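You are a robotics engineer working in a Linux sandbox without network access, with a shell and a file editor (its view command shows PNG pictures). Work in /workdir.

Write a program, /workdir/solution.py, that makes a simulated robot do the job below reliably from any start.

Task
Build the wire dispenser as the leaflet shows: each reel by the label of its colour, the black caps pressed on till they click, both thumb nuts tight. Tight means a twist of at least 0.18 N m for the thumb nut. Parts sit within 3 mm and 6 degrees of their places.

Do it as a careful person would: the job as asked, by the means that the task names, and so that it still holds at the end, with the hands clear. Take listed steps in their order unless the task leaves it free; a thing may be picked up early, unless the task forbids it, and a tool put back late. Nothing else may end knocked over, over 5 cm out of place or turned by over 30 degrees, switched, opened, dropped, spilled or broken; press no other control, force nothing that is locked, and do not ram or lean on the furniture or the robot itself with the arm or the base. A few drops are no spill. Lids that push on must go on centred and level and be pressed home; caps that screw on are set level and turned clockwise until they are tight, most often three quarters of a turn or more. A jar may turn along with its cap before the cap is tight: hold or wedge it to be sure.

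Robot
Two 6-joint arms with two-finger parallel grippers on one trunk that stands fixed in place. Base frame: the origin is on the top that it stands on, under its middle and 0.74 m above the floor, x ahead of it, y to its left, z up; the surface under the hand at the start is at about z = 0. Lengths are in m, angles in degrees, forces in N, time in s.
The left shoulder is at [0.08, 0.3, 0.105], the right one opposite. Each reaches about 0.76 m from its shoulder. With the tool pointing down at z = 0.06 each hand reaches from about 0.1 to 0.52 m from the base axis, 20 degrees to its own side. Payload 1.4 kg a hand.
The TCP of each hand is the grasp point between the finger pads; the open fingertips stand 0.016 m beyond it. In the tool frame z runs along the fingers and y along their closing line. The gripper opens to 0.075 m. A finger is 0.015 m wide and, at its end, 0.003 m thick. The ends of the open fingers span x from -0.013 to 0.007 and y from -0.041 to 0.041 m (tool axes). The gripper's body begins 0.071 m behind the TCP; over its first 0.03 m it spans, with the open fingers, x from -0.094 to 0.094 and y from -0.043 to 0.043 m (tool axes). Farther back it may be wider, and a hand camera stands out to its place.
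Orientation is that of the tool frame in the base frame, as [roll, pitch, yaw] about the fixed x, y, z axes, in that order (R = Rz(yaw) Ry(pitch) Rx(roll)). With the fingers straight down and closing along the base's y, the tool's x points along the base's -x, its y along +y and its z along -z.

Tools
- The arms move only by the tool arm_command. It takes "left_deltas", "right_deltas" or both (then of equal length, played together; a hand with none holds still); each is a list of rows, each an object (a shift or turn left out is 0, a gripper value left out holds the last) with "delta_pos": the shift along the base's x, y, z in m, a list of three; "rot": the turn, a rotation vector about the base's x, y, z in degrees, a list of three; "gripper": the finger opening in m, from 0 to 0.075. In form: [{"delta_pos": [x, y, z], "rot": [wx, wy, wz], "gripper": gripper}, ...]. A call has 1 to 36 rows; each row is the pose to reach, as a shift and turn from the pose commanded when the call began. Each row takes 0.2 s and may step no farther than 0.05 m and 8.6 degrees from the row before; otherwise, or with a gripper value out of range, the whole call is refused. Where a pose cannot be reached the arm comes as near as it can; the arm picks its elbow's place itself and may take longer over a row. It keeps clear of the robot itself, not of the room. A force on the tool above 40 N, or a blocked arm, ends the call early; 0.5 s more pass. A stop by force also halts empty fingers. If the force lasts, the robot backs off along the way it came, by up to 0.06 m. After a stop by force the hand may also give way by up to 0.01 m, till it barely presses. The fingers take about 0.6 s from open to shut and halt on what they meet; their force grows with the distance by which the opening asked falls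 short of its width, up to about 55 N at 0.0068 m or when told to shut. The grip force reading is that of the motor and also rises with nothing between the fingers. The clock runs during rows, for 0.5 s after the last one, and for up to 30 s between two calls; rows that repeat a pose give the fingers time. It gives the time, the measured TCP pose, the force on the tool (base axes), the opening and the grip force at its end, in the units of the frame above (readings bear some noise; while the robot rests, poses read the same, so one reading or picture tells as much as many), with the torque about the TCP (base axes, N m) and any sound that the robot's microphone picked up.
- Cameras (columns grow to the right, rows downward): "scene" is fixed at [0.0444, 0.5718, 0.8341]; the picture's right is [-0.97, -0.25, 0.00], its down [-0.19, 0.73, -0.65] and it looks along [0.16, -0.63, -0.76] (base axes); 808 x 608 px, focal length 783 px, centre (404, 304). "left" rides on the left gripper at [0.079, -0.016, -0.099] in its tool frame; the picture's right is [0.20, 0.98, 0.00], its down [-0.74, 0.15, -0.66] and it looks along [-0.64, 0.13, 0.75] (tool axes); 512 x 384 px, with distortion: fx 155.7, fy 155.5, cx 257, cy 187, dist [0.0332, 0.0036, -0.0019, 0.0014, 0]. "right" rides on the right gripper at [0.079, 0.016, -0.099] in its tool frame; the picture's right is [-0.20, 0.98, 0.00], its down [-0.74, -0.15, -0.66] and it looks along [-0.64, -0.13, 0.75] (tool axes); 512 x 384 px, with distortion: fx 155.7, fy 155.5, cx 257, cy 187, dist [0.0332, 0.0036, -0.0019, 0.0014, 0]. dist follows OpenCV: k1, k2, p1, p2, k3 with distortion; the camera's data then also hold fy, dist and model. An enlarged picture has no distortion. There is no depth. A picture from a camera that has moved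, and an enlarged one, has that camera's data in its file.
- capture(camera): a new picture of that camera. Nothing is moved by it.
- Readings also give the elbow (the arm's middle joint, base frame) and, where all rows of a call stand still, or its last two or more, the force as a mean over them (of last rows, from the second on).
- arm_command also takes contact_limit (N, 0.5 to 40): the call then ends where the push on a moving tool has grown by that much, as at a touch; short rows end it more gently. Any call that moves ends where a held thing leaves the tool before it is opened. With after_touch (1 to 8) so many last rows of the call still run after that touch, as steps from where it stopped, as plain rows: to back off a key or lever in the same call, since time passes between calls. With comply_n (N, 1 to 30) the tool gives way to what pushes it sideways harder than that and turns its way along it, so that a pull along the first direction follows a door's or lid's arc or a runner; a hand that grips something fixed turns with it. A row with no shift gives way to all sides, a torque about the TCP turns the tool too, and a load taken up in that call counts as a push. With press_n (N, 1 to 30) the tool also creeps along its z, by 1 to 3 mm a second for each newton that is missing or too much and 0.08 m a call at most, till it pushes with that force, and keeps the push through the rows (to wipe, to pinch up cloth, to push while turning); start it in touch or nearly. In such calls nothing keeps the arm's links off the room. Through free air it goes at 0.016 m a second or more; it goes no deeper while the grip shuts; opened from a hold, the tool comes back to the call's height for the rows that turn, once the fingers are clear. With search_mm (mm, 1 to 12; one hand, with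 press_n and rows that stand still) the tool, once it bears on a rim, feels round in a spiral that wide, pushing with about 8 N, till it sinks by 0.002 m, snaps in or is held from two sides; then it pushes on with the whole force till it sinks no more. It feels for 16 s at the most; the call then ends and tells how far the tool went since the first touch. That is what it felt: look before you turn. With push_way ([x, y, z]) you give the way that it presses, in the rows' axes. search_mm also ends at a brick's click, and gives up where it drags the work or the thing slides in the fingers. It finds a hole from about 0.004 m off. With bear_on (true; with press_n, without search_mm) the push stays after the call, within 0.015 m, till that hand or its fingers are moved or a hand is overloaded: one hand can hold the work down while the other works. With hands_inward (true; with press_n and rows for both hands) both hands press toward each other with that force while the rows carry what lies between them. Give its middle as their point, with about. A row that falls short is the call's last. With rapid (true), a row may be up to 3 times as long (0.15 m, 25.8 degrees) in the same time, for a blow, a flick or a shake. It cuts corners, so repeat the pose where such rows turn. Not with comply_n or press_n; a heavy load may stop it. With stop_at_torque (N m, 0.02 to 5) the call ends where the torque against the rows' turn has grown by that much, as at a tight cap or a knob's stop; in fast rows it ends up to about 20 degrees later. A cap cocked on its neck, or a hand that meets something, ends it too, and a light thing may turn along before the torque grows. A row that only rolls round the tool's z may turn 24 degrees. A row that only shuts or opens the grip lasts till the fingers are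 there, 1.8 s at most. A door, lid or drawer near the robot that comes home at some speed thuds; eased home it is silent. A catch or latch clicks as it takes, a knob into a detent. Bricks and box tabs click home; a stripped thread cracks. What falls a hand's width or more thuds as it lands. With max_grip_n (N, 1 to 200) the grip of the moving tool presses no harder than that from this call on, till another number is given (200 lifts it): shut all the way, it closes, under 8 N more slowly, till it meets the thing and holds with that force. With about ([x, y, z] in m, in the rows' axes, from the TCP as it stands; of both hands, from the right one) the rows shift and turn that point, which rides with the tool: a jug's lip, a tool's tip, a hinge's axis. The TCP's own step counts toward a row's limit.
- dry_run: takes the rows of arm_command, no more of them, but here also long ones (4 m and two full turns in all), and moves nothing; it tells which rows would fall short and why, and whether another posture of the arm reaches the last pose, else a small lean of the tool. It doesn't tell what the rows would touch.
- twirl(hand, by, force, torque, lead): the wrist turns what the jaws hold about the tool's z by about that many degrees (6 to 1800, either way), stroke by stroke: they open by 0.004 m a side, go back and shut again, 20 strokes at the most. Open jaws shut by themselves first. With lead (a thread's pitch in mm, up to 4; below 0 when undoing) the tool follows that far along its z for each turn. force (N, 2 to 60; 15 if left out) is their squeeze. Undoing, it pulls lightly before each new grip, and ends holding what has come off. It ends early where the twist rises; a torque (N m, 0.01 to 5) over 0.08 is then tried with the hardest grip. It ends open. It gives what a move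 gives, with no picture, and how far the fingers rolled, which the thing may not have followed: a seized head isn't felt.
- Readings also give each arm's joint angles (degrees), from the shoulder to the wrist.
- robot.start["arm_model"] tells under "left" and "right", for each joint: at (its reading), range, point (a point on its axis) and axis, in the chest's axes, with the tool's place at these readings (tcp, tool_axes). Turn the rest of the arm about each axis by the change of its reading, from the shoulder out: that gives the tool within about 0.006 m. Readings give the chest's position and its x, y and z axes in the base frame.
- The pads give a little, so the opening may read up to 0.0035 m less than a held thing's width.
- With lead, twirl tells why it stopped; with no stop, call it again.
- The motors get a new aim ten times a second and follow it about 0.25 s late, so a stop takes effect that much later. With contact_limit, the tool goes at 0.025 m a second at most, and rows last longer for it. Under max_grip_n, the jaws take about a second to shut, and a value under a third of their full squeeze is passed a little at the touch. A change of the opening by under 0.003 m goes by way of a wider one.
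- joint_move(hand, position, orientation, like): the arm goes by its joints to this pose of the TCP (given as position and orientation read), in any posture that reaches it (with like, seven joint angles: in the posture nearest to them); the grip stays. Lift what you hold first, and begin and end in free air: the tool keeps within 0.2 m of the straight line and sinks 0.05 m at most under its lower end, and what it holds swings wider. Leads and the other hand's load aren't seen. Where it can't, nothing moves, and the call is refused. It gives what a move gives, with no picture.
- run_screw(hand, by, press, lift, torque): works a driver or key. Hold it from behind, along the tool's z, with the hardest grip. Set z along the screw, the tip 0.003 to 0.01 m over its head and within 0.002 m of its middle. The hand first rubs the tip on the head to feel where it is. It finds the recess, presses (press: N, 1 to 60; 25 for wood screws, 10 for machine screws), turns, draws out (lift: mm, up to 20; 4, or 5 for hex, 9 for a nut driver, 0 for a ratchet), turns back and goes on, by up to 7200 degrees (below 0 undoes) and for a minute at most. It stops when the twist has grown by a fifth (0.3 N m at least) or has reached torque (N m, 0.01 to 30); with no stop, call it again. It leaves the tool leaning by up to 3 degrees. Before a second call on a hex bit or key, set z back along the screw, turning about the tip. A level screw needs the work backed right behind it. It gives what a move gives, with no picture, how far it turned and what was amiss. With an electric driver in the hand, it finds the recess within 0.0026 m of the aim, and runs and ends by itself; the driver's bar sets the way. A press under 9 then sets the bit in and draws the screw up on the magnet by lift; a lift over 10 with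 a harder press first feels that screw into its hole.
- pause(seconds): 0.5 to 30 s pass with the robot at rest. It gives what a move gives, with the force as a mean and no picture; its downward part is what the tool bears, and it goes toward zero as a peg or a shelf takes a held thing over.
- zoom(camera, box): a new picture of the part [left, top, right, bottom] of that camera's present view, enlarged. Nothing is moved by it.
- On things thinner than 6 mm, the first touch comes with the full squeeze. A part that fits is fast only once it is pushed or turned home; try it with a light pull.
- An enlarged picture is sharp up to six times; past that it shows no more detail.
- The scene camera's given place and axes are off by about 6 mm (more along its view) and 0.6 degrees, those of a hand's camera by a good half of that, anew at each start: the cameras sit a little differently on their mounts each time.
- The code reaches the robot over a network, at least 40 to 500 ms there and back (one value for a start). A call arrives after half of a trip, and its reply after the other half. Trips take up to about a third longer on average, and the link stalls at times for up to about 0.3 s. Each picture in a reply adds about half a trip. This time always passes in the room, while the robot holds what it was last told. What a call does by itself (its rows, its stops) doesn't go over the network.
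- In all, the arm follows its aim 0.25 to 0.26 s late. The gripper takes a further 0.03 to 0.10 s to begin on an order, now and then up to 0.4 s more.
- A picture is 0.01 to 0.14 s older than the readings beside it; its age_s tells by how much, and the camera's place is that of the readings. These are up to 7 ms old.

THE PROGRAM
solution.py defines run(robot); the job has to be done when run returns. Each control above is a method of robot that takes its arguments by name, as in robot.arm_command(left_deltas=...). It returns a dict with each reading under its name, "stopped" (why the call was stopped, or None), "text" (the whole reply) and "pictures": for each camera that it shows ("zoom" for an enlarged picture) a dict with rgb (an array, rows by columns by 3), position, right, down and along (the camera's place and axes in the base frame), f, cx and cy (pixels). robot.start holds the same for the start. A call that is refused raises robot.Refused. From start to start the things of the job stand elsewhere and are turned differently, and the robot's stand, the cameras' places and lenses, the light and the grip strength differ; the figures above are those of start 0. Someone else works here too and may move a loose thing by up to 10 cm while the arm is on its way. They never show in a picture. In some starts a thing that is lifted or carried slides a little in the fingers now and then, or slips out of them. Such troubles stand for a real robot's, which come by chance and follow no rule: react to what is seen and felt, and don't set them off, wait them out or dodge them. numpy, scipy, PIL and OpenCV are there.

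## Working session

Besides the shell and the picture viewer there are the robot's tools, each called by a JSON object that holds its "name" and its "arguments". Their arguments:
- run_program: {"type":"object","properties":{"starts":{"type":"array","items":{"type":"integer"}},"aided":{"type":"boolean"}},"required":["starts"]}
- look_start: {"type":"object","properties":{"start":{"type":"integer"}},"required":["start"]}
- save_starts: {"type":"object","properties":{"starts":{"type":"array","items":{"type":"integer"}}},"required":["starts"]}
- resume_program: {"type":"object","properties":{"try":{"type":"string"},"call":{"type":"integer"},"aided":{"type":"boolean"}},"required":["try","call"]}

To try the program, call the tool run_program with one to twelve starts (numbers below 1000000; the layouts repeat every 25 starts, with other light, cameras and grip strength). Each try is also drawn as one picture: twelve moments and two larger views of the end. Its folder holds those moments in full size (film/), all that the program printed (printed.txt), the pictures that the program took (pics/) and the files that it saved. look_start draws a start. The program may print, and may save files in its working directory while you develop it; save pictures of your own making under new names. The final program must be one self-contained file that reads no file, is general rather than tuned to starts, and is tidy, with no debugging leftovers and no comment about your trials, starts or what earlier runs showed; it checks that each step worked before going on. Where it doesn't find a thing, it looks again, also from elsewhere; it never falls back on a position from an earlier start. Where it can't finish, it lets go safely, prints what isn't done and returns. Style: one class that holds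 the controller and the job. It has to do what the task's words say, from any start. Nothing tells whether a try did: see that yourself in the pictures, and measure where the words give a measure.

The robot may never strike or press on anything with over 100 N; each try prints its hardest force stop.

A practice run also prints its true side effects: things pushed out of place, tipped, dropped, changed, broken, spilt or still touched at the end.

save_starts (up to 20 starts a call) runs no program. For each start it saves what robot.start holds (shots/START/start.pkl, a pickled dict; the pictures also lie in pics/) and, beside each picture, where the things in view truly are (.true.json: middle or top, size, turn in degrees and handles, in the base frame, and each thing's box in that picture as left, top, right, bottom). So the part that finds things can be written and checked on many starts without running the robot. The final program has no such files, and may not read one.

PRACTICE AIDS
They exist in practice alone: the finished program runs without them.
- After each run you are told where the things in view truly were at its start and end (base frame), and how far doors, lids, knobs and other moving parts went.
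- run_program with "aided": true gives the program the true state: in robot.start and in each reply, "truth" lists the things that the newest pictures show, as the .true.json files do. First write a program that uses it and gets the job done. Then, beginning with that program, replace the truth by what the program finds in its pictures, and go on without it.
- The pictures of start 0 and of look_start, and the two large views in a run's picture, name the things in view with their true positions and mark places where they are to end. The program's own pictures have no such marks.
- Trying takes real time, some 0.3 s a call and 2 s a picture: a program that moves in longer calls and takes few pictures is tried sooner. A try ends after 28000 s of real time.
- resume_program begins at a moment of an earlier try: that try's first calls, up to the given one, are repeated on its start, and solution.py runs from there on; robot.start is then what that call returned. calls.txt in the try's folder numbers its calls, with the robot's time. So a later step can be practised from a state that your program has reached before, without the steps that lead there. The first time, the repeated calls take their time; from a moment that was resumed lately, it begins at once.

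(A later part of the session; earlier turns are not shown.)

```bash
cd /workdir && wc -l src/*.py && cat dev/probe7.py
```

```text
  214 src/a_geometry.py
  207 src/b_vision.py
  190 src/c_parts.py
  309 src/d_robot.py
  534 src/e_job.py
 1454 total

_force=[None]
_recognise=recognise
def recognise(view,name,guess):
    fits={k:locate_loose(view,K[name],guess) for k,K in (('up',UPRIGHT),('inv',INVERTED),('lying',LYING)) if name in K}
    trace('   shares',_force[0],{k:(round(f.share,2),round(f.pose[2,3]*1000,1)) for k,f in fits.items()})
    note(what='posture',name=name,truth=_force[0],guess=guess)
    return fits[_force[0] if _force[0] in fits else 'up']
def _probe(robot):
    b=DispenserBuilder(robot); b.get_bearings()
    for kind in (NUT,CAP,ROLLER):
        step=next(s for s in b.steps() if s.kind is kind); _force[0]='up'
        trace('=====',kind.name)
        b.fetch(step); hand=b.held.hand
        part=b.set_aside({hand},(-75,75,-90,90),(-ROLL,ROLL))
        for truth in ('lying','inv','lying','up')[:2 if kind is ROLLER else 4]:
            if part is None: break
            heading=yaw_of(part.pose)
            part=b.roll(hand,part,heading); _force[0]=truth
            if part is None: break
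            if truth=='inv' and kind.name in INVERTED: part.kind=INVERTED[kind.name]
            trace('rolled to',truth,part.pose[:3,3].round(4),heading)
            az=azimuth_of(b.arms[hand],part.pose[:3,3])
            for sw,lean in ((0,6),(-50,18),(40,-10)):
                high,low=b.approach(hand,part.kind,grasp_pose(part.kind,part.pose[:3,3],az+sw,lean))
                b.move(hand,raised(b.tool(hand),.02),high)
                if sw==0: note(what='wide',name=kind.name,truth=truth,guess=part.pose); b.look(hand)
                b.measure_loose(hand,loose_part(part.kind,part.pose))
            note(what='scene',name=kind.name,truth=truth,guess=part.pose); b.look('scene',box_corners(part.pose,(.12,.12),.03))
    b.withdraw()
_run=_probe
```

```bash
cd /workdir && cat src/a_geometry.py src/b_vision.py
```

```text
"""Builds the wire dispenser shown on the leaflet.

The scene camera gives a map of the table.  Each arm is calibrated against the dispenser's
base, then fetches parts under its hand camera and lines them up with their pins by sight.
Lengths are in metres, poses are 4 x 4 matrices in the base frame.
"""
import itertools
from types import SimpleNamespace

import cv2
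import numpy as np
from scipy.spatial.transform import Rotation

UP = np.array([0.0, 0.0, 1.0])
HANDS = ("right", "left")
JOINTS = [0, 1, 3, 4, 5, 6]                 # the entries of a joint reading that are real joints

# The hand, in tool axes.
FULL_OPENING = 0.075
FINGERTIP = np.array([0.002, 0.0, 0.0155])  # midway between the tip corners that the camera sees
FINGER = [(0.016, -0.0084, 0.0022, 0.003), (0.0, -0.022, 0.004, 0.006),         # z, least x, most x, thickness
          (-0.014, -0.03, 0.006, 0.0115), (-0.028, -0.035, 0.008, 0.018)]
WIND_UP = np.radians([0.3, -1.0, -0.9, 1.6, 1.2, 1.6])      # more than each joint's play; it lifts the tool
JOINT_MARGIN = np.radians([5, 5, 16, 2.5, 8, 6])
STRETCHED_WRIST = np.radians(59)            # the straighter the elbow, the less the wrist may bend
LEANS = (-30, -20, -10, 0, 6, 12, 18, 24, 30, 36, 41)
ROLL = 44                                   # the hand leans this far back and forth to roll a part over
GRIP_FORCE = 30
NUT_GRIP, NUT_TORQUE = 45, 0.35
STROKE = 90                                 # the hand turns a nut from this far left to this far right

# The dispenser's base.  Its frame lies in the middle of its top face, x towards the spindles.
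BASE_TOP = 0.018
BASE_HALF = (0.095, 0.130)
SPINDLES = [(0.048, y) for y in (0.085, 0.0, -0.085)]
PINS = [(-0.041, 0.0), (-0.064, 0.029), (-0.064, -0.029)]
STUDS = [(-0.052, 0.062), (-0.052, -0.062)]
SCREWS = [(x, y) for x in (-0.083, 0.083) for y in (-0.118, 0.118)]
LABEL_X, LABEL_HALF = 0.003, (0.0086, 0.031)
COLLAR_RADIUS, COLLAR_TOP = 0.008, 0.015
SPINDLE_SHOULDER, SPINDLE_TOP, PIN_TOP, STUD_TOP = 0.039, 0.048, 0.015, 0.031


# ---------------------------------------------------------------- geometry and kinematics

def turn(vector):
    return cv2.Rodrigues(np.asarray(vector, float))[0]


def turn_vector(rotation):
    return Rotation.from_matrix(rotation).as_rotvec()


def frame(position=(0, 0, 0), rotation=np.eye(3)):
    pose = np.eye(4)
    pose[:3, :3], pose[:3, 3] = rotation, position
    return pose


def level_frame(position, yaw=0.0):
    return frame(position, turn(UP * np.radians(yaw)))


def yaw_of(pose):
    return np.degrees(np.arctan2(pose[1, 0], pose[0, 0]))


def tilt_of(pose):
    return np.degrees(np.arccos(np.clip(pose[2, 2], -1, 1)))


def angle_between(pose, other):
    return np.degrees(np.arccos(np.clip((np.sum(pose[:3, :3] * other[:3, :3]) - 1) / 2, -1, 1)))


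def place(pose, points):
    return np.asarray(points) @ pose[:3, :3].T + pose[:3, 3]


def nudged(pose, step, pivot):
    """The pose shifted by step[:3] and turned by step[3:] about the pivot."""
    rotation = turn(step[3:])
    return frame(pivot + step[:3] - rotation @ pivot, rotation) @ pose


def raised(pose, height):
    return frame(UP * height) @ pose


def swept(pose, pivot, degrees, count):
    """The poses that lead round the upright through the pivot."""
    return [nudged(pose, np.r_[0, 0, 0, UP * np.radians(degrees * k / count)], pivot) for k in range(1, count + 1)]


def tool_rotation(heading, lean):
    """Fingers down, leaning towards the heading, with the hand camera on the other side."""
    return turn(UP * np.radians(heading)) @ turn([0, -np.radians(lean), 0]) @ np.diag([-1.0, 1, -1])


def forward(arm, angles):
    """The tool pose and each joint's axis and point at these joint angles."""
    motion, axes, points = np.eye(4), [], []
    for axis, point, change in zip(arm.axes, arm.points, angles - arm.home_angles):
        axes.append(motion[:3, :3] @ axis)
        points.append(motion[:3, :3] @ point + motion[:3, 3])
        rotation = turn(axis * change)
        motion = motion @ frame(point - rotation @ point, rotation)
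    return motion @ arm.home_pose, np.array(axes), np.array(points)


def joint_twists(axes, points, pivot):
    return np.vstack([np.cross(axes, pivot - points).T, axes.T])


def inverse(arm, pose, angles=None):
    """Joint angles for a tool pose, whatever the joint limits; None beyond the arm's length."""
    if angles is None:
        angles = arm.home_angles.copy()
        out = pose[:2, 3] - arm.points[0, :2]
        azimuth = np.arctan2(out[1], out[0])
        roll = (np.arctan2(-pose[0, 1], pose[1, 1]) - azimuth + np.pi) % (2 * np.pi) - np.pi
        angles[:] = azimuth * arm.axes[0, 2], 0.4, 1.3, 1.3, np.pi / 2, roll * arm.axes[5, 2]
    weight = np.array([1, 1, 1, 0.2, 0.2, 0.2])
    for _ in range(14):
        now, axes, points = forward(arm, angles)
        spin = cv2.Rodrigues(pose[:3, :3] @ now[:3, :3].T)[0].ravel()
        error = np.r_[pose[:3, 3] - now[:3, 3], spin] * weight
        if np.abs(error).max() < 1e-5:
            return angles
        jacobian = joint_twists(axes, points, now[:3, 3]) * weight[:, None]
        step = np.linalg.solve(jacobian.T @ jacobian + 1e-6 * np.eye(6), jacobian.T @ error)
        angles = angles + step * min(1.0, 0.5 / np.abs(step).max())
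    return None


def within_limits(arm, angles):
    return np.clip(angles, arm.limits[:, 0] + JOINT_MARGIN + arm.offsets, arm.limits[:, 1] - JOINT_MARGIN + arm.offsets)


def reaches(arm, pose):
    """Whether the arm can truly take this pose, with some room left in every joint."""
    angles = inverse(arm, pose)
    if angles is None:
        return False
    elbow, wrist = (angles - arm.offsets)[2:4]
    return wrist - elbow / 2 < STRETCHED_WRIST and np.allclose(angles, within_limits(arm, angles))


def clearance(arm, pose, opening):
    """How far the hand keeps from the robot's own body at this pose; -inf if it is out of reach."""
    if not reaches(arm, pose):
        return -np.inf
    read, _, joints = forward(arm, inverse(arm, pose) - arm.offsets)
    balls = np.array([(0.08, -0.019 * np.sign(joints[0, 1]), -0.119, 0.022)] + [      # x, y, z and radius
        (x, side * y, z, radius) for side in (-1, 1) for x, y, z, radius in
        ((-0.004, opening / 2 - 0.003, 0.001, 0.018), (0, opening / 2 + 0.017, -0.06, 0.017), (-0.05, 0.033, -0.068, 0.038))])
    balls, radii = place(read, balls[:, :3]), balls[:, 3]
    rods = [(joints[1], joints[2], 0.041), (0 * UP, 0.3 * UP, 0.033)]           # the upper arm and the trunk
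    for foot in joints[0] * np.array([[1, 1, 0], [1, -1, 0]]):
        rods += [(foot, foot + 0.122 * UP, 0.047), (foot + [0, -0.07, 0.045], foot + [0, 0.07, 0.045], 0.039)]
    gaps = []
    for start, end, radius in rods:
        share = np.clip((balls - start) @ (end - start) / np.sum((end - start) ** 2), 0, 1)
        gaps.append(np.linalg.norm(balls - start - np.outer(share, end - start), axis=1) - radius - radii)
    return np.min(gaps)


def azimuth_of(arm, point):
    out = point[:2] - arm.points[0, :2]
    return np.degrees(np.arctan2(out[1], out[0]))


def distance_of(arm, point):
    return np.linalg.norm(point[..., :2] - arm.points[0, :2], axis=-1)


def outwards(arm, pose, length):
    """The pose moved away from the arm's foot."""
    out = np.r_[pose[:2, 3] - arm.points[0, :2], 0]
    return frame(length * out / np.linalg.norm(out)) @ pose


def wrapped(degrees, period=360):
    return (degrees + period / 2) % period - period / 2


def box_corners(pose, half, height):
    return place(pose, [(a * half[0], b * half[1], z) for a in (-1, 1) for b in (-1, 1) for z in (0, height)])


def rows_along(path):
    """The rows of an arm command that lead from the path's first pose through the others."""
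    return [{"delta_pos": (pose[:3, 3] - path[0][:3, 3]).tolist(),
             "rot": np.degrees(turn_vector(pose[:3, :3] @ path[0][:3, :3].T)).tolist()} for pose in path[1:]]


def hand_points(opening):
    """Points on the fingers, the gripper's body, its camera and the wrist, in tool axes."""
    points = [(x, side * (opening / 2 + y), z) for z, least, most, thickness in FINGER
              for x in np.linspace(least, most, 3) for y in (0, thickness) for side in (-1, 1)]
    points += [(x, y, -0.062) for x in (-0.07, -0.03, 0.02) for y in (-0.05, 0, 0.05)]
    points += [(x, y, z) for x, z in ((0.06, -0.078), (0.095, -0.08), (0.12, -0.105)) for y in (-0.035, -0.012, 0.012, 0.035)]
    points += [(x, y, -0.13) for x in (-0.1, -0.044) for y in (-0.04, 0.04)]
    return np.array(points)


def grasp_pose(kind, position, heading, lean):
    """The tool pose that has the part's axis on the finger pads and the tips just above its underside."""
    rotation, (end, least, most, _) = tool_rotation(heading, lean), FINGER[0]
    contact = np.clip(kind.pad_x + 0.0001 * lean, -0.006, -0.0005)
    droop = min(rotation[2, 0] * (x - contact) for x in (least, most))
    return frame(position + UP * (kind.tip_height - droop) - rotation @ [contact, 0, end], rotation)


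# ---------------------------------------------------------------- pictures

def picture_pose(picture):
    axes = np.array([picture["right"], picture["down"], picture["along"]]).T
    return frame(picture["position"], Rotation.from_matrix(axes).as_matrix())


def make_view(picture, pose):
    return SimpleNamespace(rgb=picture["rgb"].astype(np.float32), pose=pose, lens=picture.get("dist"),
                           focal=np.array([picture["f"], picture.get("fy", picture["f"])]),
                           centre=np.array([picture["cx"], picture["cy"]]) - 0.5)


def project(view, points):
    local = (points - view.pose[:3, 3]) @ view.pose[:3, :3]
    flat = np.clip(local[..., :2] / np.maximum(local[..., 2:], 1e-4), -9, 9)
    if view.lens is not None:
        k1, k2, p1, p2 = view.lens[:4]
        x, y = flat[..., 0], flat[..., 1]
        r2 = x * x + y * y
        gain = 1 + k1 * r2 + k2 * r2 * r2
        flat = np.stack([x * gain + 2 * p1 * x * y + p2 * (r2 + 2 * x * x),
                         y * gain + 2 * p2 * x * y + p1 * (r2 + 2 * y * y)], -1)
    return np.clip(flat * view.focal + view.centre, -9999, 9999)


def sample(view, pixels):
    """Colours at a two-dimensional array of pixels; NaN outside the picture."""
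    pixels = pixels.astype(np.float32)
    return cv2.remap(view.rgb, pixels[..., 0], pixels[..., 1], cv2.INTER_LINEAR, borderValue=(np.nan,) * 3)


def ground_grid(centre, half, height, step):
    xs, ys = (centre[k] + np.arange(-half[k], half[k] + step / 2, step) for k in (0, 1))
    return np.stack([*np.meshgrid(xs, ys, indexing="ij"), np.full((len(xs), len(ys)), height)], -1)


def top_view(view, grid):
    return sample(view, project(view, grid))


def table_colour(colours):
    """The commonest colour among those that could be the table's pale wood."""
    colours = colours.reshape(-1, 3)
    red, green, blue = colours.T
    pale = (red > 1.25 * blue) & (green > 0.72 * red) & (green < 1.08 * red) & (red > 60)
    return np.median(colours[pale], 0) if pale.sum() > 200 else None


def shades(colours, table):
    """Logarithms of brightness, redness and blueness, each relative to the table."""
    logs = np.log((np.nan_to_num(colours, nan=0.0) + 4) / (table + 4))
    return np.stack([logs[..., 1], logs[..., 0] - logs[..., 1], logs[..., 2] - logs[..., 1]], -1)


# ---------------------------------------------------------------- fitting outlines to edges

CONTRAST = {"blue": (-1, 0, 1), "green": (-1, 1, 0), "red": (1, -1, 0), "metal": (-0.3, 0, 1)}
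EITHER_WAY = (0, 0, 0)


def circle(centre, radius, count):
    angles = np.arange(count) * 2 * np.pi / count
    outward = np.c_[np.cos(angles), np.sin(angles), np.zeros(count)]
    return np.asarray(centre) + radius * outward, outward


def rectangle(centre, half, step):
    points, outward = [], []
    for axis, side in itertools.product((0, 1), (-1, 1)):
        normal, along = np.eye(3)[axis] * side, np.eye(3)[1 - axis]
        reach = half[1 - axis] - 0.002
        for shift in np.linspace(-reach, reach, int(2 * reach / step) + 2):
            points.append(np.asarray(centre) + normal * half[axis] + along * shift)
            outward.append(normal)
    return np.array(points), np.array(outward)


def outline(*curves):
    """Joins curves (points, outward directions, colour weights that fall outwards)."""
    return SimpleNamespace(points=np.vstack([c[0] for c in curves]), outward=np.vstack([c[1] for c in curves]),
                           contrast=np.vstack([np.tile(c[2], (len(c[0]), 1)) for c in curves]).astype(float))


def base_outline(labels):
    curves = [(*rectangle((LABEL_X, y, 0.0003), LABEL_HALF, 0.003), CONTRAST[colour])
              for colour, (_, y) in zip(labels, SPINDLES)]
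    curves += [(*circle((x, y, 0.0005), 0.004, 16), CONTRAST["metal"]) for x, y in SCREWS]
    curves += [(*circle((x, y, COLLAR_TOP), COLLAR_RADIUS, 24), CONTRAST["metal"]) for x, y in STUDS]
    return outline(*curves)


def find_edges(view, shape, pose, reach):
    """For each outline point, the strongest edge within reach along its normal in the picture.

    Returns edge pixels, normals, pixels per metre and which points have an edge at all.
    """
    pixels = project(view, place(pose, shape.points))
    along = project(view, place(pose, shape.points + 1e-4 * np.cross(shape.outward, UP))) - pixels
    normals = along[:, ::-1] * [-1, 1] / (np.linalg.norm(along, axis=1, keepdims=True) + 1e-12)
    outward = project(view, place(pose, shape.points + 1e-4 * shape.outward)) - pixels
    normals *= np.sign((outward * normals).sum(1, keepdims=True))
    scale = view.focal[0] / np.maximum((place(pose, shape.points) - view.pose[:3, 3]) @ view.pose[:3, 2], 0.02)
    span = np.clip(reach * scale, 2, 30)
    count = int(2 * span.max()) + 4
    steps = np.arange(-count, count + 1) * 0.5
    colours = sample(view, pixels[:, None] + steps[None, :, None] * normals[:, None])
    drop = np.nan_to_num(colours[:, :-4] + colours[:, 1:-3] - colours[:, 3:-1] - colours[:, 4:]) / 2
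    drop /= np.nan_to_num(colours[:, 2:-2]).mean((1, 2), keepdims=True) + 10
    either_way = ~shape.contrast.any(1, keepdims=True)
    strength = np.where(either_way, np.linalg.norm(drop, axis=2), (drop * shape.contrast[:, None]).sum(2))
    steps, rows = steps[2:-2], np.arange(len(pixels))
    best = np.where(np.abs(steps) <= span[:, None], strength, -9).argmax(1)
    before, peak, after = (strength[rows, best + k] for k in (-1, 0, 1))
    shift = steps[best] + 0.5 * np.clip(0.5 * (before - after) / np.minimum(before - 2 * peak + after, -1e-6), -0.5, 0.5)
    found = (peak > 0.06) & (peak >= before) & (peak >= after) & np.isfinite(colours[:, count, 0])
    return pixels + shift[:, None] * normals, normals, scale, found


def fit_outline(views, shape, guess, pivot, doubt, reaches_out, start=None, rough=0.0):
    """Fits an outline's pose to the views.

    doubt holds the guess's standard deviations (shifts of the pivot, then turns).  The result
    has the pose, its covariance and which outline points lie on an edge.
    """
    prior, step = np.diag(np.asarray(doubt, float) ** -2), np.zeros(6) if start is None else start.copy()
    for reach in reaches_out:
        edges = [find_edges(view, shape, nudged(guess, step, pivot), reach) for view in views]
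        pixel = np.concatenate([1 / edge[2] for edge in edges])
        found = np.concatenate([edge[3] for edge in edges])
        noise = 0.5 * pixel + 0.00005 + rough

        def misses(at):
            points = place(nudged(guess, at, pivot), shape.points)
            return pixel * np.concatenate([((project(view, points) - edge[0]) * edge[1]).sum(1)
                                           for view, edge in zip(views, edges)])

        miss = misses(step)
        jacobian = np.array([(misses(step + 1e-6 * axis) - miss) / 1e-6 for axis in np.eye(6)]).T
        for _ in range(4):
            weight = found / (1 + (miss / np.maximum(noise, reach / 4)) ** 2) ** 2 / (2 * noise + reach / 4) ** 2
            information = jacobian.T @ (jacobian * weight[:, None]) + prior
            change = -np.linalg.solve(information, jacobian.T @ (weight * miss) + prior @ step)
            step, miss = step + change, miss + jacobian @ change
    on_edge = (found & (np.abs(miss) < 2 * noise)).reshape(len(views), -1).any(0)
    return SimpleNamespace(pose=nudged(guess, step, pivot), on_edge=on_edge, step=step,
                           covariance=np.linalg.inv(information - prior + 1e-3 * prior))


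# ---------------------------------------------------------------- finding the dispenser's base

def label_maps(colours, table):
    _, redness, blueness = np.moveaxis(shades(colours, table), -1, 0)
    return {"blue": np.clip((blueness - 0.6) * 4, 0, 1) * (redness < -0.3),
            "green": np.clip((-redness - 0.4) * 4, 0, 1) * (blueness < 0.45),
            "red": np.clip((redness - 0.5) * 4, 0, 1) * (blueness > 0.1)}


def match_labels(view, table, centre, half, yaws, orders):
    """The best match of the row of three labels: its score, level pose and order of colours."""
    step = 0.002
    grid = ground_grid(centre, np.add(half, 0.13), BASE_TOP, step)
    maps = {name: cv2.dilate(m.astype(np.float32), np.ones((2, 2))) for name, m in label_maps(top_view(view, grid), table).items()}
    best = (-np.inf, None, None)
    for yaw in yaws:
        scores = {}
        for slot, (_, y) in enumerate(SPINDLES):
            corners = [(LABEL_X + a * LABEL_HALF[0], y + b * LABEL_HALF[1], 0) for a, b in ((1, 1), (1, -1), (-1, -1), (-1, 1))]
            mask = np.zeros((131, 131), np.float32)
            cv2.fillPoly(mask, [np.round(place(level_frame((0, 0, 0), yaw), corners)[:, 1::-1] / step + 65).astype(np.int32)], 1)
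            mask = (1.7 * mask - 0.7 * cv2.dilate(mask, np.ones((9, 9)))) / mask.sum()
            for colour in {order[slot] for order in orders}:
                scores[slot, colour] = cv2.matchTemplate(maps[colour], mask, cv2.TM_CCORR)
        for order in orders:
            _, score, _, (column, row) = cv2.minMaxLoc(sum(scores[key] for key in enumerate(order)) / 3)
            if score > best[0]:
                best = (score, level_frame(grid[row + 65, column + 65], yaw), order)
    return best


def find_fingertips(view, opening):
    """The point FINGERTIP in camera axes, from a view in tool axes; None if the tips are unclear."""
    brightness = cv2.GaussianBlur(view.rgb[..., 0], (0, 0), 1.0)
    across = np.array([0, opening / 2 + 0.0022, 0])
    rays = []
    for side in (1, -1):
        marks = np.array([[0, 0, 0], [-0.003, side * 0.006, -0.03], [-0.008, 0, -0.045]])
        tip, shaft, inside = project(view, FINGERTIP + side * across + marks)
        column, row = np.clip(np.round(inside).astype(int), 4, np.subtract(brightness.shape[::-1], 5))
        dark = np.median(brightness[row - 4:row + 5, column - 4:column + 5])
        light = np.percentile(brightness[:max(int(tip[1]), 20)], 30)
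        mask = cv2.morphologyEx((brightness < (dark + light) / 2).astype(np.uint8), cv2.MORPH_OPEN, np.ones((3, 3)))
        parts = cv2.connectedComponents(mask)[1]
        pixels = np.argwhere(parts == parts[row, column])[:, ::-1]
        pixels = pixels[np.linalg.norm(pixels - tip, axis=1) < 0.016 * view.focal[0] / 0.14]
        if not mask[row, column] or light < 1.5 * dark or len(pixels) < 50:
            return None
        extent = pixels @ ((tip - shaft) / np.linalg.norm(tip - shaft))
        end = pixels[extent > extent.max() - 3]
        if len(end) > 45:
            return None
        rays.append(np.r_[(end.mean(0) - view.centre) / view.focal, 1])
    depths = np.linalg.lstsq(np.c_[rays[0], -rays[1]], 2 * across @ view.pose[:3, :3], rcond=None)[0]
    middle = (depths[0] * rays[0] + depths[1] * rays[1]) / 2
    return middle if np.linalg.norm(place(view.pose, middle) - FINGERTIP) < 0.02 else None
```

```bash
cd /workdir && cat src/c_parts.py
```

```text
# ---------------------------------------------------------------- finding the loose parts

def part_kind(name, profile, rings, shades, contrast, **more):
    """A part's frame lies in the middle of its underside.

    profile holds its corners (radius, height) and rings the circles (x, radius) that show on its
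    top, all in millimetres; shades holds the limits of its colour in plain light and under glare.
    """
    profile = np.array(profile) / 1000
    radius, height = profile.max(0)
    fields = dict(name=name, profile=profile, rings=np.array(rings) / 1000, shades=shades, contrast=contrast,
                  radius=radius, height=height, middle=profile[profile[:, 0] > 0.8 * radius, 1][[0, -1]].mean(),
                  opening=2 * radius + 0.011, length=0.0, rest=0.0, rough=0.0, tip_height=0.002, pad_x=-0.003,
                  bright_bevel=False, lying=False)
    return SimpleNamespace(**{**fields, **more})


def upside_down(kind, profile, rings):
    return part_kind(kind.name, profile, rings, kind.shades, kind.contrast, rough=kind.rough, tip_height=0.0015)


def on_its_side(kind):
    """The part as a plain wheel whose axle runs along x."""
    return SimpleNamespace(**{**vars(kind), "lying": True, "length": np.ptp(kind.profile[:, 1]), "height": 2 * kind.radius,
                              "middle": kind.radius, "tip_height": kind.radius - 0.0065, "pad_x": -0.003, "rough": 0.0004})


BARE_TABLE = [[(-1.3, 0.6), (-0.11, 0.14), (-0.22, 0.2)]]
ANY_WOOD = [[(-2.2, 0.6), (-0.11, 0.55), (-0.25, 0.28)]]
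WASHER = part_kind("felt washer", [(20, 0.5), (20, 7.5), (19.4, 8)], [(0, 5.75)],
                   [[(-1.4, 0.25), (-0.42, -0.04), (0.24, 0.8)]], (-1, 0, 1), tip_height=0.0015)
CAP = part_kind("black cap", [(11, 0.1), (11, 12), (9, 16)], [(0, 9)],
                [[(-4, -0.2), (-0.45, 0.05), (0.12, 0.9)]], EITHER_WAY, tip_height=0.0035)
ROLLER = part_kind("nylon roller", [(12, 0.4), (12, 13.4), (11.4, 14)], [(0, 3.3)],
                   [[(-0.35, 1.2), (-0.34, -0.02), (0.2, 0.7)]], EITHER_WAY)
NUT = part_kind("thumb nut", [(12.9, 5.1), (12.9, 12.9), (11.9, 14)], [(0, 3.3)],
                [[(-1.2, 2), (-0.25, 0.3), (-3, -0.22)], [(0.1, 2), (-0.4, 0.1), (-3, -0.08)], [(0.25, 2), (-0.4, -0.05), (-3, 0.2)]],
                EITHER_WAY, rough=0.0003, tip_height=0.003, pad_x=-0.001, bright_bevel=True)
GUARD = part_kind("guard", [(17, 0.3), (17, 5.7), (16.7, 6)], [(62, 3.5), (-62, 3.5)],
                  [[(-1.5, 0.2), (0.26, 0.9), (-3, -0.16)], [(-0.6, 0.8), (0.25, 0.9), (-3, 0.15)], [(-0.2, 0.8), (0.14, 0.9), (-3, 0.2)]],
                  (1, -0.5, -1), length=0.156, rest=0.012, tip_height=0.0003)
REELS = {colour: part_kind(colour + " reel", [(28, 0.4), (28, 29.4), (27.4, 30)], [(0, 6)], shades, CONTRAST[colour]) for colour, shades in (
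    ("blue", [[(-2.5, 0.6), (-2, -0.33), (0.75, 3)], [(-0.5, 0.8), (-2, -0.2), (0.62, 3)]]),
    ("green", [[(-2.5, 0.6), (-2, -0.48), (-1, 0.45)], [(-0.3, 0.8), (-2, -0.32), (-1, 0.3)]]),
    ("red", [[(-2.5, 0.6), (0.52, 3), (0.05, 1)], [(-0.75, 0.8), (0.32, 3), (0.2, 1)]]))}
KINDS = [WASHER, *REELS.values(), CAP, ROLLER, GUARD, NUT]
UPRIGHT = {kind.name: kind for kind in KINDS}
LYING = {kind.name: on_its_side(kind) for kind in (*REELS.values(), CAP, ROLLER, NUT)}
INVERTED = {CAP.name: upside_down(CAP, [(9, 0), (11, 4), (11, 16)], [(0, 3.3)]),
            NUT.name: upside_down(NUT, [(12.9, 1.1), (12.9, 7.9), (11.9, 9), (7, 14)], [(0, 7), (0, 3.3)])}


def loose_part(kind, pose, score=1.0):
    return SimpleNamespace(kind=kind, pose=pose, score=score, failures=[])


def extent(kind):
    """Half the part's length and half its width."""
    return np.array([max(kind.length / 2, kind.radius), kind.radius])


def covers(kind, pose, points, margin):
    """Which points lie over the part, or within the margin of it."""
    local = place(np.linalg.inv(pose), points)[..., :2]
    if kind.length:
        return (np.abs(local) < extent(kind) + margin).all(-1)
    return np.linalg.norm(local, axis=-1) < kind.radius + margin


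def rim(kind, step):
    if kind.length:
        return rectangle((0, 0, 0), extent(kind), 2 * step)
    return circle((0, 0, 0), kind.radius, max(int(2 * np.pi * kind.radius / step), 16))


def likeness(ranges, colours, table):
    """How well each colour lies within one of these ranges of shade, from 0 to 1."""
    shade, softness = shades(colours, table), np.array([0.3, 0.1, 0.14])
    margins = [np.minimum(shade - low, high - shade) / softness for low, high in np.swapaxes(ranges, 1, 2)]
    return (np.clip(0.5 + np.array(margins), 0, 1).prod(-1).max(0) * np.isfinite(colours[..., 0])).astype(np.float32)


def spot_parts(view, table, kind, centre, half, floor, step=0.002):
    """Places where a silhouette of the part's shape and colour stands on the floor, best first."""
    pad = int((extent(kind)[0] + 0.012) / step)
    grids = [ground_grid(centre, np.add(half, pad * step), floor + z, step) for z in (0, kind.profile[1, 1])]
    layers = [top_view(view, grid) for grid in grids]
    alike = [likeness(kind.shades, colours, table) for colours in layers]
    ground = BARE_TABLE if floor < BASE_TOP else ANY_WOOD
    bottom, top = ((1 - like) * (0.5 + 0.5 * likeness(ground, colours, table)) for like, colours in zip(alike, layers))
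    spots = grids[0][pad:-pad, pad:-pad]
    away = spots[..., :2] - view.pose[:2, 3]

    def at(image, offset):
        row, column = pad + np.round(offset[:2] / step).astype(int)
        return image[row:row + spots.shape[0], column:column + spots.shape[1]]

    scores = []
    yaws = np.arange(0, 180, 3) if kind.length else [0]
    for yaw in yaws if alike[1].max() > 0.5 else []:
        points, outward = (v @ turn(UP * np.radians(yaw)).T for v in rim(kind, 0.006))
        total = 0
        for point, normal in zip(points, outward):
            inside = at(alike[1], point - 0.0025 * normal) + at(alike[1], point - 0.33 * kind.radius * normal)
            beyond = point + 0.003 * normal
            total += inside / 2 * np.where(away @ normal[:2] > 0, at(top, beyond), at(bottom, beyond))
        scores.append(total / len(points))
    found, best = [], np.max(scores, 0) if scores else np.zeros((1, 1))
    while best.max() > 0.4 and len(found) < 6:
        cell = np.unravel_index(best.argmax(), best.shape)
        near = np.linalg.norm(spots - spots[cell], axis=-1) < max(1.8 * kind.radius, kind.length / 2)
        middle = spots[near & (best > best[cell] - 0.05)].mean(0)
        yaw = yaws[np.argmax([score[cell] for score in scores])]
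        found.append(loose_part(kind, level_frame(middle, yaw), best[cell]))
        best[near] = 0
    return found


def flat_curves(kind, eye):
    """The silhouette and the rings of a part that lies flat, as seen from the eye."""
    points, outward = rim(kind, 0.0015)
    corners = points[:, None] + (kind.profile[:, :1] - kind.radius) * outward[:, None] + kind.profile[:, 1:] * UP
    spread = ((corners - eye) * outward[:, None]).sum(-1) / (eye[2] - corners[..., 2])
    curves = [(corners[np.arange(len(points)), spread.argmax(1)], outward, kind.contrast)]
    curves += [(*circle((x, 0, kind.height), radius, max(int(radius * 4000), 16)), EITHER_WAY) for x, radius in kind.rings]
    if kind.bright_bevel:
        near = (outward * (eye - points)).sum(1) > 0
        curves += [(corners[near, -2], outward[near], (0.4, 0.4, 0)), (corners[near, -1], outward[near], (-0.4, -0.4, 0))]
    return curves


def wheel_curves(kind, eye):
    """The silhouette and the nearer face of a part that lies on its side, as seen from the eye."""
    faces = [circle((0, 0, side * np.sign(eye[0] or 1) * kind.length / 2), kind.radius, 60)[0][:, ::-1] + UP * kind.radius for side in (1, -1)]
    curves = []
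    for corners, contrast in ((np.vstack(faces), kind.contrast), (faces[0], EITHER_WAY)):
        shadow = (corners - eye)[:, :2] / (eye[2] - corners[:, 2:])
        order = cv2.convexHull(shadow.astype(np.float32), returnPoints=False).ravel()
        loop = np.c_[corners, shadow, np.zeros(len(shadow))][np.r_[order, order[0]]]
        way = np.r_[0, np.linalg.norm(np.diff(loop[:, 3:], axis=0), axis=1).cumsum()]
        loop = np.array([np.interp(np.linspace(0, way[-1], 60, endpoint=False), way, column) for column in loop.T]).T
        outward = np.cross(np.roll(loop[:, 3:], -1, 0) - np.roll(loop[:, 3:], 1, 0), UP)
        curves.append((loop[:, :3], outward / np.linalg.norm(outward, axis=1, keepdims=True), contrast))
    return curves


def part_outline(kind, pose, camera, hidden=None):
    """The part's outline as the camera sees it, less what hidden(points) marks."""
    shape = outline(*(wheel_curves if kind.lying else flat_curves)(kind, place(np.linalg.inv(pose), camera)))
    keep = slice(None) if hidden is None else ~hidden(place(pose, shape.points))
    return SimpleNamespace(**{name: values[keep] for name, values in vars(shape).items()})


def fit_part(views, kind, guess, doubt, hidden=None, reach=0.003):
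    """Fits a part's pose; the result's share tells how much of its outline is truly there."""
    pivot, step = place(guess, (0, 0, kind.height / 2)), np.zeros(6)
    for reaches_out in ((reach, reach, 0.6 * reach), (0.0012, 0.0008, 0.0008)):
        shape = part_outline(kind, nudged(guess, step, pivot), views[0].pose[:3, 3], hidden)
        fit = fit_outline(views, shape, guess, pivot, doubt, reaches_out, step, kind.rough)
        step = fit.step
    fit.share = fit.on_edge.mean()
    return fit


def locate_part(view, kind, guess, doubt, hidden=None):
    """The best fit of a part that may be a centimetre from the guess."""
    fits = []
    for offset, reach in itertools.product(0.006 * np.vstack([np.zeros(3), -np.eye(3)[::-1], np.eye(3)[::-1]]), (0.003, 0.007)):
        fits.append(fit_part([view], kind, guess @ frame(offset), doubt, hidden, reach))
        if fits[-1].share > 0.85:
            break
    best = max(fits, key=lambda fit: fit.share)
    return max(fit_part([view], kind, best.pose, doubt, hidden, 0.0015), best, key=lambda fit: round(fit.share, 1))



def locate_loose(view, kind, guess):
    turns = [0.015, 0.015, 0.05] if kind is GUARD else [1e-4, 1e-4, 0.5 if kind.lying else 1e-4]
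    doubt = [0.005, 0.005, 0.004] + turns
    if kind.lying:
        fits = [fit_part([view], kind, level_frame(guess[:3, 3], yaw), doubt, reach=0.007) for yaw in range(0, 180, 15)]
        guess = max(fits, key=lambda fit: fit.share).pose
    fit = locate_part(view, kind, guess, doubt)
    fit.kind = kind
    return fit


def recognise(view, name, guess):
    """The fit of a loose part near the guess; its kind tells which way up it lies."""
    return max((locate_loose(view, kinds[name], guess) for kinds in (UPRIGHT, INVERTED, LYING) if name in kinds), key=lambda fit: fit.share)
```

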